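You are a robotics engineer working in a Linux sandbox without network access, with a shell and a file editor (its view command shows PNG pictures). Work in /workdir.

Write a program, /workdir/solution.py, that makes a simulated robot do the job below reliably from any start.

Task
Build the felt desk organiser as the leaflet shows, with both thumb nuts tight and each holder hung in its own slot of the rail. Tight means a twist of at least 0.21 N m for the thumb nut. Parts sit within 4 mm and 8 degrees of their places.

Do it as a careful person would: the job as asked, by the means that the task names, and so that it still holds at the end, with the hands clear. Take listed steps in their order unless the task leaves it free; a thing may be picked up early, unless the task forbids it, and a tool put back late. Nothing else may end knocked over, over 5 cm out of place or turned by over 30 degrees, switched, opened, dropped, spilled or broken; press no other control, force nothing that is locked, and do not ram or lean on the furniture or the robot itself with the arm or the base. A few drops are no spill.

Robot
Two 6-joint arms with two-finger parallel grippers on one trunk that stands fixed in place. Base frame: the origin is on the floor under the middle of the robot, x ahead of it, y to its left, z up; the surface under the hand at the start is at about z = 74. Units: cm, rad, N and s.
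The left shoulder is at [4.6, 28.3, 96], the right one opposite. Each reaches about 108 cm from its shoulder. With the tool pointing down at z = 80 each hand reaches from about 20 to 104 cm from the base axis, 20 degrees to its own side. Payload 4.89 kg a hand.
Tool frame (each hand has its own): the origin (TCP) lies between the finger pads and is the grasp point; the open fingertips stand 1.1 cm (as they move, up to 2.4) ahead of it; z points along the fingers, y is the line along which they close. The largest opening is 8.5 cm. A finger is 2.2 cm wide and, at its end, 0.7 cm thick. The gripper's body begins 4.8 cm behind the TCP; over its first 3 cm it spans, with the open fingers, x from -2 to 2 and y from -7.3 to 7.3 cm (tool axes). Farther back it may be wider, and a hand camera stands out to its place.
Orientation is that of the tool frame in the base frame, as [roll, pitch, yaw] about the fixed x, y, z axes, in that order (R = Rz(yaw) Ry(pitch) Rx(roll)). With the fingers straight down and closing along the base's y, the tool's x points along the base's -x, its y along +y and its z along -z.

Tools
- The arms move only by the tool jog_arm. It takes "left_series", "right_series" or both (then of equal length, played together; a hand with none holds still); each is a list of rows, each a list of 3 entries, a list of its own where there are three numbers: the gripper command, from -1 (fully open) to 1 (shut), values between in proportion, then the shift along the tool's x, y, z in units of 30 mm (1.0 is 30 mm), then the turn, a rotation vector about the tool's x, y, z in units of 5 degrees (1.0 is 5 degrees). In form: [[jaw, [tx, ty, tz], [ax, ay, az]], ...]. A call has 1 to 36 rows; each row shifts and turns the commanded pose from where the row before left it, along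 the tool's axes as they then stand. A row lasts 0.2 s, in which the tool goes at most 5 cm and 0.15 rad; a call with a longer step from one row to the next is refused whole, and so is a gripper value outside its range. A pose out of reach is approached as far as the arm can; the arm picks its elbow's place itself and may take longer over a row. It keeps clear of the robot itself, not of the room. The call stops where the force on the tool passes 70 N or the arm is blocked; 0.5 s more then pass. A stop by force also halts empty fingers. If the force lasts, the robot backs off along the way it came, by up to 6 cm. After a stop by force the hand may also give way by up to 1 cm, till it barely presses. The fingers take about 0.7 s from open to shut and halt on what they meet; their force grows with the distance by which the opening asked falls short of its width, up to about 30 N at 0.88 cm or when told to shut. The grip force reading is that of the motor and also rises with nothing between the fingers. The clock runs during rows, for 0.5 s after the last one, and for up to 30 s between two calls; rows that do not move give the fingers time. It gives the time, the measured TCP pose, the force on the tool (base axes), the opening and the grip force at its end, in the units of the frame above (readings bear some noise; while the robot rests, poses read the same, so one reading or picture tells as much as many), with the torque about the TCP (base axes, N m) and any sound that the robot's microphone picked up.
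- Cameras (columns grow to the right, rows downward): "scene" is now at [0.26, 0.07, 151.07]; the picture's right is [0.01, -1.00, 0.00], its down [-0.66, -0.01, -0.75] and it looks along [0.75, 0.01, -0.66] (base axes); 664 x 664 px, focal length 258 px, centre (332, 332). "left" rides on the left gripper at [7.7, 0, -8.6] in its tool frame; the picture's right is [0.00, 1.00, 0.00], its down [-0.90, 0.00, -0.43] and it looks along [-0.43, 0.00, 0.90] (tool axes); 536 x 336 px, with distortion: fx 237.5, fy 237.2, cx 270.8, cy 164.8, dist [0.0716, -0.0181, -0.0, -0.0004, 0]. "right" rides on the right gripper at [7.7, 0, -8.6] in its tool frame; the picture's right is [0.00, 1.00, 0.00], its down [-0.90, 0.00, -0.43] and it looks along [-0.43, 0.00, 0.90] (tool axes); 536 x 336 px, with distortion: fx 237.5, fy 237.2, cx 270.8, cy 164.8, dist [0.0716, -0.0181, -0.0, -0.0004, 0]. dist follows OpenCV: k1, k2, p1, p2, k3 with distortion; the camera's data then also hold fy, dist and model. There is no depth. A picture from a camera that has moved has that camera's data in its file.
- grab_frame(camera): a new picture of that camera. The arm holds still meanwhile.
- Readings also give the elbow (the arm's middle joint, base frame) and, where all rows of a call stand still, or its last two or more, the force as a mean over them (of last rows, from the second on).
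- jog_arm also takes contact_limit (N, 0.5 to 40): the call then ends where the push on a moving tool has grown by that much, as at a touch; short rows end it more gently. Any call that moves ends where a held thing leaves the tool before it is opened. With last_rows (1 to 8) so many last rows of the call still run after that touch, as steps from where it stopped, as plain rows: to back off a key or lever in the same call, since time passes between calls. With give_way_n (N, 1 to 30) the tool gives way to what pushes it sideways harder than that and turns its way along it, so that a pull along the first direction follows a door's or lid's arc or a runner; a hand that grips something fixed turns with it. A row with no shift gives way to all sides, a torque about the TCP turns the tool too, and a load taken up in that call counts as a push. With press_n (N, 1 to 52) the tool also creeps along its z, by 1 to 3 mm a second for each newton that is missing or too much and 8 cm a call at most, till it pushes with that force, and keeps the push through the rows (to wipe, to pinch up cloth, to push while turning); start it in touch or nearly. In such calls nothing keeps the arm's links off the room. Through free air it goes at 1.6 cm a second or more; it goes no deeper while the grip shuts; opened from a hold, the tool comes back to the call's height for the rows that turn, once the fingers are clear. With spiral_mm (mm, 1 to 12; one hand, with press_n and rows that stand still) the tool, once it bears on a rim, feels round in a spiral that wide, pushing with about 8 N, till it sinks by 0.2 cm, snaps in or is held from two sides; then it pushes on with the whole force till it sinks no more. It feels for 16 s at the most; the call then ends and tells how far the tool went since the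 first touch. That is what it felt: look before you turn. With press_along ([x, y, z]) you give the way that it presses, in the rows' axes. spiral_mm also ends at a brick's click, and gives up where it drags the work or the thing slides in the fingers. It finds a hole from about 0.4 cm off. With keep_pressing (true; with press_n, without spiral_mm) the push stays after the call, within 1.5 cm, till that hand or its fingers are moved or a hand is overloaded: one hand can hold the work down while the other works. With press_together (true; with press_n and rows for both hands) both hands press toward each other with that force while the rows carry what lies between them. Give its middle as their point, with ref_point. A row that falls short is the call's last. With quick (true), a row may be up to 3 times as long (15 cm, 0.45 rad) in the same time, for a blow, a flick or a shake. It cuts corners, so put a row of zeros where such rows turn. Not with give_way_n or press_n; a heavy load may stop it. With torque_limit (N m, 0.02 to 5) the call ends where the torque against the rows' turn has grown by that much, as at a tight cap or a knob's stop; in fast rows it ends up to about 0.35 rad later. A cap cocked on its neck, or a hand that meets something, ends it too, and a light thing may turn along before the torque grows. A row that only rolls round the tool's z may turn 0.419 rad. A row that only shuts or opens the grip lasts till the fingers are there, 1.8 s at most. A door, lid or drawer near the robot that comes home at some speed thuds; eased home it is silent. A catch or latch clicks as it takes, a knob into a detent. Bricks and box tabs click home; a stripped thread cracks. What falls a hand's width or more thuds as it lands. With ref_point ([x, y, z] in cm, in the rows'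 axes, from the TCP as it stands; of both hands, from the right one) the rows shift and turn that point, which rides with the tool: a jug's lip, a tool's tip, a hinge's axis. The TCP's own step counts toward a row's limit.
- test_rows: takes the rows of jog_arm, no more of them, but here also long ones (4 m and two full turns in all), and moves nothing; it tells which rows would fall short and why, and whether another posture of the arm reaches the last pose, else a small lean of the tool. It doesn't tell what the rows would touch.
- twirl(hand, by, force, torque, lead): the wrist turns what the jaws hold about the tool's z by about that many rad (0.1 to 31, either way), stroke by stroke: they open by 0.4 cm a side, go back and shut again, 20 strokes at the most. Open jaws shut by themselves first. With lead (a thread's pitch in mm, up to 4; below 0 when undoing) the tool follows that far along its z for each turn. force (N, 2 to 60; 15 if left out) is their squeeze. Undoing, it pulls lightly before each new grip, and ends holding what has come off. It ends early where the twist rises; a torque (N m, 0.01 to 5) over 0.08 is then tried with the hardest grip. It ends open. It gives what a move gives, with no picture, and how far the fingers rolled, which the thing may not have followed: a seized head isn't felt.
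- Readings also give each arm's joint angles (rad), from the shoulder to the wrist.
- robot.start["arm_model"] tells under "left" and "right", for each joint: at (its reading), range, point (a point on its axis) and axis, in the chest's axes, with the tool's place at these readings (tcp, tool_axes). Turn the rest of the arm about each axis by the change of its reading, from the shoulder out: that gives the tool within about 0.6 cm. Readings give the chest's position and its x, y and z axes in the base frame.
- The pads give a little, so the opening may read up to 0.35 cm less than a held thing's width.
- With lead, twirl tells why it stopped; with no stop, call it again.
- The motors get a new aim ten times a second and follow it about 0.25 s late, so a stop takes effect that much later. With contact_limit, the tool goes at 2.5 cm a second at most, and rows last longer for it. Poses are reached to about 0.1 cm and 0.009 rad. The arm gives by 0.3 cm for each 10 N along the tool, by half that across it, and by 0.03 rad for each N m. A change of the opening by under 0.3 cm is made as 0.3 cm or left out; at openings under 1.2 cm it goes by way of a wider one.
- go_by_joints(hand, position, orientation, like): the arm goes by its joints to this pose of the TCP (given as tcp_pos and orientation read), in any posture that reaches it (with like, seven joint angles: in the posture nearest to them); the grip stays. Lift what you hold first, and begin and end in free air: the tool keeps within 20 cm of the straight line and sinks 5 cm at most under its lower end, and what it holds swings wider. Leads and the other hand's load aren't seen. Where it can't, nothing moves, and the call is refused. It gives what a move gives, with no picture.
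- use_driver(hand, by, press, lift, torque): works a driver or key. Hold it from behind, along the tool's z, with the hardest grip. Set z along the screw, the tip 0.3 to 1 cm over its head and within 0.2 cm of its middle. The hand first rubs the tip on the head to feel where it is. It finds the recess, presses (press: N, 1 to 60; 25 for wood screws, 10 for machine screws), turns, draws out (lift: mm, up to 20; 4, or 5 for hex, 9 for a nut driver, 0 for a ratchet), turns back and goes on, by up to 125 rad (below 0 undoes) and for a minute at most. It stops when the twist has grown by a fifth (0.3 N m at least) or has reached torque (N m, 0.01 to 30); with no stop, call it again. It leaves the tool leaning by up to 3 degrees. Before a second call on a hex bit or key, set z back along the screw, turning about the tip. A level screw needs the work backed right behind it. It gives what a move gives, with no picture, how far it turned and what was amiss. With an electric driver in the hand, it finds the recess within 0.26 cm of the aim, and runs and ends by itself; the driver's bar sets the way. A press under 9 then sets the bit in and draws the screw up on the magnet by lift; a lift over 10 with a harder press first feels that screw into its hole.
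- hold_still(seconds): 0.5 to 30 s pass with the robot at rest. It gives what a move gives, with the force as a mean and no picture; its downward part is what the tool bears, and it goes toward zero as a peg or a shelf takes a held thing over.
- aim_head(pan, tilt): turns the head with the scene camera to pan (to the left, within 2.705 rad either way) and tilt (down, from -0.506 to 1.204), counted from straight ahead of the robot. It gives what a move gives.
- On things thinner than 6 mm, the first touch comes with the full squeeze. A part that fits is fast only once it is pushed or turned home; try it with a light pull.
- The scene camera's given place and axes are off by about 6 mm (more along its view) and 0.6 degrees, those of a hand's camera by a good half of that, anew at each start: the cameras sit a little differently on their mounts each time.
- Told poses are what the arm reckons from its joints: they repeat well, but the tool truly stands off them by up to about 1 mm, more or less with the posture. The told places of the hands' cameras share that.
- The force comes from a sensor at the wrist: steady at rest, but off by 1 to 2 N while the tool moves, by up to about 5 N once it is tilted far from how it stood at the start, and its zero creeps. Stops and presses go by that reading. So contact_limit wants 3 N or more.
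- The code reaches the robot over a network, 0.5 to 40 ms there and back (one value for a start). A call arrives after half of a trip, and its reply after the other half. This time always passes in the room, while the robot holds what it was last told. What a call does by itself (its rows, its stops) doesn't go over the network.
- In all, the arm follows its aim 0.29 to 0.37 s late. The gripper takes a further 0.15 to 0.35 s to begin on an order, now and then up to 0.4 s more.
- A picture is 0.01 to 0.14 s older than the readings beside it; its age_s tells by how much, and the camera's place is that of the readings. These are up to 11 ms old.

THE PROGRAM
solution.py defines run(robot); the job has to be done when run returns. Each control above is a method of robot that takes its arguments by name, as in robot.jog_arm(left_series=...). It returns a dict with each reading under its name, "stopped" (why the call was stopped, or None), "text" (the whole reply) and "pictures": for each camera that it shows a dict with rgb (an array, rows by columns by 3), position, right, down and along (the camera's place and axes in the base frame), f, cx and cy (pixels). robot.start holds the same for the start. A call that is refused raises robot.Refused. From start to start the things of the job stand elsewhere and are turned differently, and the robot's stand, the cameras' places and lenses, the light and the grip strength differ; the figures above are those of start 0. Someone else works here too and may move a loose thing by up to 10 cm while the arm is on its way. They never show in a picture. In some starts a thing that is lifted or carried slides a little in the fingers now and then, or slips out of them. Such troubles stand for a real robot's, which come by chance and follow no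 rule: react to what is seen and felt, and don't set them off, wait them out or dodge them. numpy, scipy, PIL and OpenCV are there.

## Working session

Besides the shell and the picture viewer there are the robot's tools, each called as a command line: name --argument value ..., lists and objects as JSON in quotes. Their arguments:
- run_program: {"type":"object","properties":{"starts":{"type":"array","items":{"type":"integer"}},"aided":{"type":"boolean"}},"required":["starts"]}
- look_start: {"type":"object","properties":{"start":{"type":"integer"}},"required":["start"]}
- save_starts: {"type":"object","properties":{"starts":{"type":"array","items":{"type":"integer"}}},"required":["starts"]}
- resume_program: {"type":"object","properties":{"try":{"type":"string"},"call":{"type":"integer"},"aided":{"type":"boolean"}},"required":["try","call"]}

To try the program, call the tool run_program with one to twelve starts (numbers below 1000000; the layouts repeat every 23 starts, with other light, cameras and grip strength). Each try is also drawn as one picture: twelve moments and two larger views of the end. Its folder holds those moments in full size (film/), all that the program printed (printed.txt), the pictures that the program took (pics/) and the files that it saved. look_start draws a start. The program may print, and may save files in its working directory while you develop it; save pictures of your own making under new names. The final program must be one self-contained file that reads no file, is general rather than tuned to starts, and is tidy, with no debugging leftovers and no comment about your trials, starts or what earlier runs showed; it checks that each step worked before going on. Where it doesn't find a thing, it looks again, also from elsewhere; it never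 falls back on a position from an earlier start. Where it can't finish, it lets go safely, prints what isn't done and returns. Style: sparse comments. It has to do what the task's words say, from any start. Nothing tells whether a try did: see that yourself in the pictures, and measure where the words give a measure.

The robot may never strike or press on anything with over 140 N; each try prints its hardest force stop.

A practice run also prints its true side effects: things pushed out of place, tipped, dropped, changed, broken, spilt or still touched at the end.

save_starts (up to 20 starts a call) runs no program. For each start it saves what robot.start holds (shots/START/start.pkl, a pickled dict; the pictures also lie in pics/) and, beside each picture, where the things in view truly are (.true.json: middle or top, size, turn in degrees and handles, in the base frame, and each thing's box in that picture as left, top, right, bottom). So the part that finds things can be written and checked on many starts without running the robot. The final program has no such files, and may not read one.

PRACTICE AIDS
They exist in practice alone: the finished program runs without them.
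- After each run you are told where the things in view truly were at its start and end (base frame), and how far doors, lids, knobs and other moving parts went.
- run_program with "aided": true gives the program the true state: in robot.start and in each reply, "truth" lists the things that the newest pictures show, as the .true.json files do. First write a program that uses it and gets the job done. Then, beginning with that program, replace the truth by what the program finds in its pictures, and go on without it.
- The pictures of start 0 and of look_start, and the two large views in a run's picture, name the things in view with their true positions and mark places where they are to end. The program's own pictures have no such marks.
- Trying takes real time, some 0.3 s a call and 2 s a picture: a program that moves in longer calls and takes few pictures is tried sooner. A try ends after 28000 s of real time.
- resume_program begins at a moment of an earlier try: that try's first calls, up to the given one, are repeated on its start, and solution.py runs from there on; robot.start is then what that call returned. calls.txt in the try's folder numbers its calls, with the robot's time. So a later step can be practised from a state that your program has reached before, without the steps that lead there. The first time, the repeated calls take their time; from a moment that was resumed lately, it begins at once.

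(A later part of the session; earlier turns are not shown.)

```bash
cd /workdir; cat dev/src/c_vision*
```

```text
# Seeing

HUES = {"red": (2, 14), "orange": (-50, 15), "yellow": (-87, 11), "green": (-147, 14), "teal": (174, 6),
        "blue": (155, 7)}
GREYS = {"dark": (0.0, -0.25), "white": (0.1, 0.35), "metal": (-0.4, -0.1)}
CELL, CORNER, CELLS = 0.5, np.array([54.0, -72.0, TABLE + 0.1]), np.array([132, 268, 40])
RESTING = np.array([1.0, 1.0, 0.001, 1e-4, 1e-4, 0.2])
FREE = np.array([1.0, 1.0, 1.0, 0.2, 0.2, 0.2])
SHAKE = np.array([0.06, 0.06, 0.06, 0.0015, 0.0015, 0.0015])
SURE = 0.55
MOUNT = np.array([0.3, 0.3, 0.4, 0.007, 0.007, 0.007])


def ramp(value, zero, one):
    return np.clip((value - zero) / (one - zero), 0, 1)


def sample(image, u, v, how=cv2.INTER_LINEAR):
    return cv2.remap(image, np.float32(u), np.float32(v), how)


class Camera:
    """What has been learnt about a hand camera: its error of mounting and the colour it gives the table."""

    def __init__(self):
        self.error = np.zeros(6)
        self.wood = np.array([110.0, 95.0, 80.0])


class Shot:
    def __init__(self, picture, camera, arms):
        u, _, vt = np.linalg.svd(np.array([picture[k] for k in ("right", "down", "along")], float).T)
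        self.told = pose(picture["position"], u @ vt)
        self.camera, self.arms, self.shake = camera, arms, np.zeros(6)
        self.image = np.float32(picture["rgb"])
        self.focal = np.float32([picture["f"], picture.get("fy", picture["f"])])
        self.centre = np.float32([picture["cx"], picture["cy"]])
        self.lens = [float(k) for k in picture.get("dist", [0] * 5)]
        self.size = np.array(self.image.shape[1::-1])
        self.cache = {}
        self.settle()
        table = np.c_[np.mgrid[64:102:1.5, -56:30:1.5].reshape(2, -1).T, np.full(26 * 58, TABLE)]
        uv, ok = self.project(table)
        ok &= ~arms.hide(table, self.eye)
        seen = self.image[uv[ok, 1].astype(int), uv[ok, 0].astype(int)] + 4
        tone = np.log(seen[:, 0] / seen[:, 2])
        seen = seen[abs(tone - np.log(camera.wood[0] / camera.wood[2])) < 0.22]
        if len(seen) > 60:
            light = np.percentile(seen[:, 1], 55)
            camera.wood = light * np.median(seen / seen[:, 1:2], 0)
        self.wood = camera.wood

    def settle(self):
        error = self.camera.error + self.shake
        T = self.told @ pose(error[:3], rot(error[3:]))
        self.R, self.eye = T[:3, :3], T[:3, 3]

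    def project(self, points, border=2):
        c = (points - self.eye.astype(points.dtype)) @ self.R.astype(points.dtype)
        depth = np.maximum(c[..., 2], 0.5)
        x, y = c[..., 0] / depth, c[..., 1] / depth
        r = np.minimum(x * x + y * y, 2.5)
        k1, k2, p1, p2, k3 = self.lens
        g = 1 + r * (k1 + r * (k2 + r * k3))
        u = (x * g + 2 * p1 * x * y + p2 * (r + 2 * x * x)) * self.focal[0] + self.centre[0]
        v = (y * g + p1 * (r + 2 * y * y) + 2 * p2 * x * y) * self.focal[1] + self.centre[1]
        ok = (depth > 3) & (u > border) & (v > border) & (u < self.size[0] - border) & (v < self.size[1] - border)
        return np.stack([u, v], -1), ok

    def tint(self, colour):
        """For each pixel, how well it goes with a colour."""
        if colour not in self.cache:
            level = np.log((cv2.GaussianBlur(self.image, (0, 0), 0.7) + 4) / np.float32(self.wood))
            a, b, light = level[..., 0] - level[..., 1], level[..., 2] - level[..., 1], level.mean(2)
            if colour in HUES:
                hue, width = HUES[colour]
                off = abs((np.degrees(np.arctan2(b, a)) - hue + 180) % 360 - 180)
                fit = ramp(off, width + 6, width) * ramp(np.hypot(a, b), 0.28, 0.48)
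            elif colour in GREYS:
                fit = ramp(np.hypot(a + 0.15, b - 0.18), 0.16, 0.09) * ramp(light, *GREYS[colour])
            else:
                fit = ramp(np.hypot(a, b), 0.13, 0.07)
            self.cache[colour] = np.uint8(255 * fit + 0.5)
        return self.cache[colour] / np.float32(255)

    def rays(self):
        uv = np.mgrid[1.5:self.size[1]:4, 1.5:self.size[0]:4][::-1].transpose(1, 2, 0)
        flat = (uv - self.centre) / self.focal
        flat /= 1 + self.lens[0] * 0.7 * dot(flat, flat)[..., None]
        return unit(np.dstack([flat, np.ones(flat.shape[:2])])) @ self.R.T

    def unblocked(self):
        """For each pixel, whether it looks past the robot's arms."""
        if "unblocked" not in self.cache:
            rays = self.rays()
            clear = ~self.arms.hide(self.eye + 45 * rays.reshape(-1, 3), self.eye, 0.05)
            self.cache["unblocked"] = cv2.resize(np.float32(clear).reshape(rays.shape[:2]), tuple(self.size))
        return self.cache["unblocked"]

    def unexplained(self, table, known):
        """For each pixel, whether it looks at the table's top rather than past it or at a known solid."""
        rays = self.rays()
        cell = (self.eye + rays * (TABLE - self.eye[2]) / np.minimum(rays[..., 2:], -0.01) - CORNER) / CELL
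        mask = cv2.resize(sample(np.float32(table), cell[..., 1], cell[..., 0]), tuple(self.size))
        for uv in self.project(known.corners())[0]:
            cv2.fillConvexPoly(mask, cv2.convexHull(np.int32(uv.round().clip(-9999, 9999))), 0.0)
        return mask


class Sighting:
    """A thing's edge samples that a shot can see, and the picture's edges within a span of pixels across each."""

    def __init__(self, shot, edges, colour, own, others, span):
        tangent = edges[:, 3:6]
        across = np.cross(tangent, unit(edges[:, :3] - shot.eye))
        points = edges[:, :3] + edges[:, 6:] * unit(across)
        uv, ok = shot.project(points, 6)
        ok &= dot(across, across) > 0.08
        for solids, grow in ((own, -0.04), (others, 0.08), (shot.arms, 0.08)):
            if ok.any():
                ok[ok] = ~solids.hide(points[ok], shot.eye, grow)
        self.shot, self.points, self.uv = shot, points[ok], uv[ok]
        if len(self.points) >= 4:
            slope = (shot.project(self.points[:, None] + 0.01 * EYE)[0] - self.uv[:, None]) / 0.01
            self.along = unit((tangent[ok][:, None] @ slope)[:, 0])
            self.normal = self.along[:, ::-1] * (-1, 1)
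            self.slope = (slope @ self.normal[..., None])[..., 0]
            self.scan(colour, span)

    def scan(self, colour, span):
        steps = np.arange(-span - 1, span + 1.01, 0.5)
        at = self.uv[:, None] + steps[:, None] * self.normal[:, None]
        profile = sum(sample(self.shot.image, *(at + k * self.along[:, None]).transpose(2, 0, 1), cv2.INTER_CUBIC)
                      for k in (-1.4, 0, 1.4)) / 3
        change = profile[:, 2:] - profile[:, :-2]
        change = np.sqrt(dot(change, change) * 100 / (profile[:, 1:-1].mean(2).clip(0) + 15))
        a, b, c, steps = change[:, :-2], change[:, 1:-1], change[:, 2:], steps[2:-2]
        power = b
        if colour in HUES:
            sides = (at[:, 2:-2] + k * self.normal[:, None] for k in (-2, 2))
            tint = self.shot.tint(colour)
            near, far = (sample(tint, *side.transpose(2, 0, 1)) for side in sides)
            power = b * (0.2 + 0.6 * np.maximum(near, far) + 1.2 * abs(near - far))
        self.peaks = np.where((b >= a) & (b > c) & (power > 4), power, 0)
        best = np.arange(len(b)), (np.sqrt(self.peaks) * np.exp(-0.5 * (steps / (0.6 * span)) ** 2)).argmax(1)
        self.strength = self.peaks[best]
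        shift = 0.25 * (a - c)[best] / np.minimum((a - 2 * b + c)[best], -1e-6)
        self.offset = np.where(self.strength > 0, steps[best[1]] + shift, 0)

    def marks(self):
        return np.exp(-(self.offset / 0.9) ** 2) * ramp(self.strength, 3, 11)

    def trust(self):
        """Weights for the samples: errors along one edge go together, and edges side by side get mixed up."""
        across, along = (abs(self.uv @ way.T - dot(self.uv, way)).T for way in (self.normal, self.along))
        parallel = abs(self.normal @ self.normal.T) > 0.98
        mixed = parallel & (along < 6) & (across > 0.35) & (across < 2.6)
        fellows = (parallel & (across < 0.35 + 0.01 * along)).sum(1)
        return np.where(mixed.any(1), 0.5, 1.0) * 8 / (fellows + 9)

    def motion(self, pivot):
        """How many pixels each sample goes across its edge for a shift, and for a turn about a pivot."""
        return np.c_[self.slope, np.cross(self.points - pivot, self.slope)]


def sightings(thing, shots, others, span):
    edges, own = thing.edges(), thing.solids()
    found = (Sighting(shot, edges, thing.shape.colour, own, others, span) for shot in shots)
    return [sighting for sighting in found if len(sighting.points) >= 4]


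def adjust(things, doubts, shots, others, spans, shake=False, calibrate=False, careful=False):
    """Fits the poses of things to the edges in the shots, and if asked the cameras' poses with them."""
    cameras = list({id(s.camera): s.camera for s in shots}.values()) if calibrate else []
    shaken = shots if shake else []
    doubts = list(doubts) + [SHAKE] * len(shaken) + [MOUNT] * len(cameras)
    stiff = block_diag(*(np.diag(d ** -2.0) if d.ndim == 1 else inv(d) for d in doubts))
    moved = np.zeros((len(things), 6))
    for span in spans:
        rows, offsets, weights = [np.zeros((0, len(stiff)))], [[]], [[]]
        for i, thing in enumerate(things):
            for seen in sightings(thing, shots, others + solids_of(things[:i] + things[i + 1:]), span):
                row = np.zeros((len(seen.points), len(stiff) // 6, 6))
                row[:, i] = seen.motion(thing.centre())
                view = -seen.motion(seen.shot.eye) @ block_diag(seen.shot.R, seen.shot.R)
                if shake:
                    row[:, len(things) + shots.index(seen.shot)] = view
                if calibrate:
                    row[:, len(things) + len(shaken) + cameras.index(seen.shot.camera)] = view
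                rows.append(row.reshape(len(row), -1))
                offsets.append(seen.offset)
                weights.append(np.minimum(seen.strength / 25, 1) * (0.25 * seen.trust() if careful else 1))
        J, offset, weight = np.vstack(rows), np.concatenate(offsets), np.concatenate(weights)
        so_far = np.concatenate([moved.ravel()] + [s.shake for s in shaken] + [c.error for c in cameras])
        step = np.zeros(len(stiff))
        for loose in (0.6, 0.3, 0.25, 0.25):
            w = weight / (1 + ((offset - J @ step) / (loose * span)) ** 2)
            step = np.linalg.solve(J.T @ (J * w[:, None]) + stiff, J.T @ (w * offset) - stiff @ so_far)
        steps = iter(step.reshape(-1, 6))
        moved += step[:moved.size].reshape(-1, 6)
        for thing in things:
            thing.move(nudged(thing.T, next(steps), thing.centre()))
        for shot in shaken:
            shot.shake = shot.shake + next(steps)
        for camera in cameras:
            camera.error = camera.error + next(steps)
        for shot in shaken or shots * calibrate:
            shot.settle()


def support(thing, shots, others):
    """The share of the visible edge samples that the shots bear out, and how many are visible."""
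    marks = np.concatenate([[]] + [seen.marks() for seen in sightings(thing, shots, others, 1.5)])
    return marks.sum() / (len(marks) + 5), len(marks)


def evidence(thing, shots, others):
    """How much the shots speak for a pose, edge by edge, and the share of its edges that they bear out."""
    found = [(seen.marks(), seen.trust()) for seen in sightings(thing, shots, others, 1.5)]
    marks, weights = np.hstack([np.zeros((2, 0))] + found)
    return weights @ (marks - 0.3), weights @ marks / (weights.sum() + 2)


def surprise(steps):
    return 2 * np.log1p(2 * dot(steps, steps))


def candidates(thing, spread, shots, others, count=4, span=36):
    """Steps from the believed pose, in units of the spread, that lay many samples on edges."""
    found = sightings(thing, shots, others, span)
    if not found:
        return []
    J = np.vstack([seen.motion(thing.centre()) for seen in found]) @ spread
    weights = np.concatenate([seen.trust() for seen in found])
    marks = np.float32(ramp(np.vstack([seen.peaks for seen in found]), 3, 11))
    steps = RNG.standard_t(3, (2000, 6)) * (RNG.random((2000, 6)) < 0.6) * 1.5
    for blur, size in ((5, 0.6), (3.5, 0.4), (2.5, 0.2), (1.6, 0.1), (1.3, 0)):
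        spreadout = np.minimum(cv2.GaussianBlur(marks, (31, 1), blur) * 2.5 * blur, 1)
        spreadout -= 0.5 * cv2.blur(spreadout, (41, 1))
        index = np.clip(2 * (steps @ J.T + span) + 0.5, 0, 4 * span).astype(int)
        value = spreadout[np.arange(len(J)), index] @ weights - surprise(steps)
        steps = steps[np.argsort(0.6 * ranks(steps.round() @ 9.0 ** np.arange(6), value) - value)[:100]]
        if size:
            kicks = RNG.standard_t(3, (900, 6)) * (RNG.random((900, 6)) < 0.4) * size
            steps = np.vstack([steps, np.tile(steps, (9, 1)) + kicks])
    chosen = []
    for step in steps:
        if all(abs(J @ (step - other)).max() > 3 for other in chosen):
            chosen.append(step)
    return chosen[:count]


def track(thing, spread, shots, others):
    """The likeliest pose near the believed one as (evidence, support, pose). A column of spread is a likely error."""
    options = []
    for start in [np.zeros(6)] + candidates(thing, spread, shots, others):
        trial = thing.copy_at(nudged(thing.T, spread @ start, thing.centre()))
        spans = (3, 2, 2) if start.any() else (5, 3, 2, 2)
        adjust([trial], [spread @ spread.T], shots, others, spans, careful=True)
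        step = np.linalg.solve(spread, np.r_[trial.centre() - thing.centre(), rotvec(trial.T @ inv(thing.T))])
        weight, share = evidence(trial, shots, others)
        options.append((weight - surprise(step), share, trial.T))
    return max(options, key=lambda option: option[0])


def skin(shape, R, count=90):
    """Points that show the shape's colour when it is turned by R, and points just beside it that do not."""
    rng, solids = np.random.default_rng(1), shape.solids
    half = solids.size[:, :3] + 0.75 * solids.size[:, 3:]
    faces = half.prod(1)[:, None] / half
    area = (faces * (1 if shape.colour in HUES else abs(R[2]) + 1e-4)).ravel()
    box, axis = np.divmod(rng.choice(len(area), 12 * count, p=area / area.sum()), 3)
    spot = rng.uniform(-1, 1, (len(box), 3))
    spot[np.arange(len(box)), axis] = rng.choice((-1, 1), len(box)) if shape.colour in HUES else np.sign(R[2, axis])
    points = solids.T[box, :3, 3] + spot * np.maximum(half[box] - 0.1, 0)
    beside = points + np.c_[unit(rng.normal(size=(len(box), 2))) * 1.3, np.zeros(len(box))] @ R
    level, level_beside = points @ R[:2].T, beside @ R[:2].T
    clear = norm(level_beside[:, None] - level[:400], axis=2).min(1) > 0.8
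    return points[:count], np.resize(beside[clear], (count // 2, 3))


def colour_marks(thing, shots, others):
    """For each visible point on the thing's surface, how well the shots show its colour there."""
    points = carry(thing.T, skin(thing.shape, thing.T[:3, :3])[0])
    marks = [[]]
    for shot in shots:
        uv, ok = shot.project(points)
        ok &= ~(others + shot.arms).hide(points, shot.eye, 0.1)
        marks.append(shot.tint(thing.shape.colour)[uv[ok, 1].round().astype(int), uv[ok, 0].round().astype(int)])
    return np.concatenate(marks)


def colour_covered(thing, shots):
    """How much of the colour around the thing lies within its outline."""
    inside, total = 0.0, 1.0
    for shot in shots:
        uv, ok = shot.project(thing.solids().corners())
        if ok.any():
            low = np.maximum(uv.min((0, 1)) - 7, 0).astype(int)
            high = np.minimum(uv.max((0, 1)) + 8, shot.size).astype(int)
            tint = shot.tint(thing.shape.colour)[low[1]:high[1], low[0]:high[0]] > 0.7
            outline = np.zeros(tint.shape, np.uint8)
            for corners in np.int32(((uv - low) * 16).clip(-99999, 99999)):
                cv2.fillConvexPoly(outline, cv2.convexHull(corners), 1, shift=4)
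            inside, total = inside + (tint * outline).sum(), total + tint.sum()
    return inside / total


class Space:
    """A grid over the table that tells how far the shots agree on a colour at each place."""

    def __init__(self, shots, table=None):
        self.shots = shots
        self.points = np.indices(CELLS, np.float32).reshape(3, -1).T * np.float32(CELL) + np.float32(CORNER)
        self.maps = np.empty((len(shots), CELLS[0], CELLS[1] * CELLS[2], 2), np.int16)
        self.project()
        self.table = self.table_top() if table is None else table

    def project(self):
        for shot, maps in zip(self.shots, self.maps):
            for sheet, uv in zip(self.points.reshape(CELLS[0], -1, 3), maps):
                uv[:] = shot.project(sheet)[0].clip(-9, 999).round()
        self.seen = self.gather(shot.unblocked() for shot in self.shots) + 0.4

    def gather(self, images):
        return sum(cv2.remap(image, uv, None, cv2.INTER_NEAREST) for image, uv in zip(images, self.maps)).ravel()

    def ground(self, colour):
        return (self.gather(s.tint(colour) * s.unblocked() for s in self.shots) / self.seen).reshape(CELLS)[..., 0]

    def table_top(self):
        wood = cv2.morphologyEx(np.uint8(self.ground("wood") > 0.6), cv2.MORPH_OPEN, np.ones((3, 3)))
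        _, labels, stats, _ = cv2.connectedComponentsWithStats(wood)
        wood = np.uint8(labels == 1 + stats[1:, cv2.CC_STAT_AREA].argmax())
        box = cv2.boxPoints(cv2.minAreaRect(cv2.findNonZero(wood)))
        return cv2.fillConvexPoly(0 * wood, np.int32(box.round()), 1)

    def leaflets(self):
        """The poses of the leaflets, each from the long line where its foot meets the table."""
        white, found = cv2.morphologyEx(self.ground("metal"), cv2.MORPH_CLOSE, np.ones((3, 3))), []
        x, y = np.mgrid[-50:51, -50:51] * CELL
        yaws, responses = np.radians(np.arange(-36, 37, 2)), []
        for yaw in yaws:
            behind, along = x * np.cos(yaw) + y * np.sin(yaw), abs(y * np.cos(yaw) - x * np.sin(yaw))
            kernel = 2.0 * ((behind > 0) & (behind < 4) & (along < 21)) - ((abs(behind) < 4) & (along < 24))
            responses.append(cv2.filter2D(white, -1, np.float32(kernel), borderType=cv2.BORDER_REPLICATE))
        responses = np.array(responses) * self.table * (CORNER[0] + CELL * np.arange(CELLS[0]) > 90)[:, None]
        while responses.max() > 220:
            turn, *cell = np.unravel_index(responses.argmax(), responses.shape)
            foot = np.r_[CORNER[:2] + CELL * np.array(cell), TABLE]
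            found.append(pose(foot, rot((yaws[turn] - np.pi / 2) * Z) @ about(X, -27)))
            responses[..., max(0, cell[1] - 76):cell[1] + 76] = 0
        return found

    def agreement(self, colour, things):
        alike = solids_of(t for t in things if t.shape is LEAFLET or colour in GREYS and t.shape.colour in GREYS)
        share = self.gather(s.tint(colour) * s.unblocked() * (0.5 + 0.5 * s.unexplained(self.table, alike))
                            for s in self.shots) / self.seen
        cells = np.flatnonzero(share > 0.2)
        share[cells[solids_of(things).contain(self.points[cells])]] = 0.2
        return (share.reshape(CELLS) ** 2 * self.table[..., None]).ravel()

    def propose(self, shape, things, count, leaning=False):
        """Likely poses of a shape, found by letting many guesses climb the colour's agreement."""
        share = self.agreement(shape.colour, things)
        if share.max() < 0.1:
            return []
        cells = np.flatnonzero(share > 0.3 * share.max())
        crowd = cv2.blur(np.float32(share.reshape(CELLS) ** 2).sum(2), (15, 15)).ravel()
        chance = share[cells] ** 2 / np.sqrt(crowd[cells // CELLS[2]] + 0.02)
        rests = shape.rests
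        if leaning:
            rests = pose(R=Rotation.random(60, random_state=RNG).as_matrix())
            rests[:30, :3, :3] = rot(RNG.normal(size=(30, 3)) * 0.25) @ RNG.choice(shape.rests, 30)[:, :3, :3]
        skins = np.float32([np.vstack(skin(shape, T[:3, :3], 60)) for T in rests])
        weights = np.r_[np.full(60, 1 / 60), np.full(30, -0.8 / 30)]
        strides = np.int32([CELLS[1] * CELLS[2], CELLS[2], 1])

        def score(T, kind):
            index = np.int32((carry(np.float32(T), skins[kind]) - np.float32(CORNER)) / CELL + 0.5)
            return share[np.clip(index, 0, np.int32(CELLS - 1), out=index) @ strides] @ weights

        def grounded(T, raised):
            low = shape.solids.at(T).lowest() - TABLE
            T[:, 2, 3] += np.clip(low, 0, np.where(raised, 19 if leaning else 2.2, 0)) - low
            return T

        n = 12000
        kind, raised = RNG.integers(len(rests), size=n), RNG.random(n) < (0.7 if leaning else 0.35)
        T = pose(R=about(Z, RNG.uniform(0, 360, n))) @ rests[kind]
        anchor = carry(T, skins[kind, RNG.integers(60, size=n)][:, None])[:, 0]
        T[:, :3, 3] += self.points[RNG.choice(cells, n, p=chance / chance.sum())] - anchor
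        T = grounded(T, raised)
        value = score(T, kind)
        swing = np.array([1, 1, 0.6, leaning / shape.radius, leaning / shape.radius, 1 / shape.radius])
        for keep, rounds, size in ((900, 14, 1.2), (300, 20, 0.7), (160, 30, 0.3)):
            region = place(T, shape.middle)[:, :2] // 12 @ (1, 50)
            crowding = ranks(2 * kind + raised, value) + 2 * ranks(region, value)
            chosen = np.argsort(crowding * 0.4 / keep - value)[:keep]
            T, kind, raised, value = T[chosen], kind[chosen], raised[chosen], value[chosen]
            for _ in range(rounds):
                step = RNG.normal(size=(keep, 6)) * swing * size * (RNG.random((keep, 6)) < 0.6)
                step[:, :2] += T[:, :2, 0] * RNG.normal(size=(keep, 1)) * size * shape.radius / 12
                trial = grounded(nudged(T, step, place(T, shape.middle)), raised)
                trial_value = score(trial, kind)
                better = trial_value > value
                T[better], value[better] = trial[better], trial_value[better]
        found, values = [], []
        for i in np.argsort(-value):
            if value[i] > 0.3 * value.max() and is_new(shape, T[i], found, 1.0, 25):
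                values.append(value[i] - 0.04 * sum(apart(T[i], U, shape.middle)[0] < 6 for U in found))
                found.append(T[i])
        return [found[i] for i in np.argsort(values)[::-1][:count]]


def ranks(groups, value):
    """Each value's place within its group, from the top."""
    order = np.lexsort((-value, groups))
    rank = np.empty(len(order))
    rank[order] = np.arange(len(order)) - np.searchsorted(groups[order], groups[order])
    return rank


def is_new(shape, T, known, distance, angle):
    if not known:
        return True
    off, turn = apart((T @ shape.twins)[:, None], np.array(known), shape.middle)
    return not ((off < distance) & (turn < angle)).any()


def levelled(shape, T):
    """The nearest pose in which the shape lies level, and how many degrees that is away."""
    ups = (shape.twins[:, None, :3, :3] @ shape.rests[:, 2, :3, None]).reshape(-1, 3)
    up = T[:3, :3] @ ups[np.argmax(ups @ T[2, :3])]
    angle = np.arccos(min(up[2], 1))
    return nudged(T, np.r_[0, 0, 0, unit(np.cross(up, Z)) * angle], place(T, shape.middle)), np.degrees(angle)


def at_height(shape, T, height):
    return pose((TABLE + height - shape.solids.at(T).lowest()) * Z) @ T


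def doubt_of(thing):
    """How freely a fit may move the thing: if it lies level it stays level, and on the table it stays there."""
    T, angle = levelled(thing.shape, thing.T)
    if angle > 0.7:
        return FREE
    raised = thing.lowest() > TABLE + 0.25
    thing.move(T if raised else at_height(thing.shape, T, 0))
    return RESTING + [0, 0, 0.5 * raised, 0, 0, 0]


def merit(thing, shots, others):
    if others.contain(carry(thing.T, thing.shape.filling)).mean() > 0.3 or thing.lowest() < TABLE - 0.5:
        return 0.0
    (share, count), marks = support(thing, shots, others), colour_marks(thing, shots, others)
    value = share * count / (count + 15) * (0.4 + 0.6 * ramp(marks.sum() / (len(marks) + 1), 0.1, 0.7))
    if thing.shape.colour in HUES:
        value *= 0.5 + 0.5 * colour_covered(thing, shots) ** 4
    upright = (thing.T @ thing.shape.twins)[:, 2, 2].max() > 0.9
    return value if upright else 0.92 * value


def best_shots(thing, shots, count=6):
    """The shots that show most of the thing from nearest."""
    points = carry(thing.T, thing.shape.edges[::8, :3])

    def worth(shot):
        uv, ok = shot.project(points)
        return shot.unblocked()[uv[ok, 1].astype(int), uv[ok, 0].astype(int)].sum() / norm(shot.eye - thing.centre())

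    return shots if len(shots) <= count else sorted(shots, key=worth)[-count:]


def best_fit(shape, guesses, shots, others, doubt=None, spans=(5, 3, 2)):
    """Each guess fitted to the edges, as (merit, pose) with the best first."""
    results = []
    for T in guesses:
        trial = Thing("", shape, T)
        useful = best_shots(trial, shots)
        adjust([trial], [doubt_of(trial) if doubt is None else doubt], useful, others, spans)
        results.append((merit(trial, useful, others), trial.T))
    return sorted(results, key=lambda r: -r[0])


def lookalikes(shape, T):
    """The poses that fill nearly the same space as T."""
    extent = np.ptp(shape.corners, axis=0)
    turns = [R for R in Rotation.create_group("O").as_matrix().round()
             if abs(abs(R) @ extent - extent).max() < 1.45]
    found = [T]
    for other in T @ shape.turned(turns):
        if is_new(shape, other, found, 9, 20):
            found.append(other)
    return found + [T @ pose(X * d) for d in (-1.4, -0.7, 0.7, 1.4) if shape.radius > 12]


def jiggled(shape, T, size, leaning=False):
    swing = np.array([1, 1, leaning, leaning / shape.radius, leaning / shape.radius, 1 / max(shape.radius, 3)])
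    return nudged(T, RNG.normal(size=6) * swing * size, place(T, shape.middle))


def polish(shape, guesses, shots, others, leaning=False):
    """The best of the guesses and of its lookalikes, with its merit."""
    doubt = FREE if leaning else None
    results = best_fit(shape, guesses, shots, others, doubt)
    for attempt in range(4):
        best = results[0][1]
        guesses = lookalikes(shape, best)
        if not leaning:
            height = shape.solids.at(best).lowest() - TABLE
            level = [T for T, angle in (levelled(shape, T) for T in guesses) if angle < 30]
            guesses = [at_height(shape, T, h) for T in level for h in ((0, height) if height > 0.25 else (0,))]
            guesses += [pose(d * Z) @ best for d in (-0.5, 0.5, 1) if height + d > 0.3]
        if attempt:
            guesses = [jiggled(shape, T, 0.3, leaning) for T in guesses * (1 + 8 // len(guesses))]
        results = sorted(results + best_fit(shape, guesses, shots, others, doubt), key=lambda r: -r[0])
        if results[0][0] > SURE and not is_new(shape, results[0][1], [best], 0.25, 5):
            break
    on_table = [r for r in results if shape.solids.at(r[1]).lowest() < TABLE + 0.25 and r[0] > 0.95 * results[0][0]]
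    return (on_table or results)[0]


def search(shape, space, things, leaning=False):
    """The best pose for a shape anywhere in the space, among other things, with its merit."""
    guesses = space.propose(shape, things, 14, leaning)
    return polish(shape, guesses, space.shots, solids_of(things), leaning) if guesses else (0.0, None)
```

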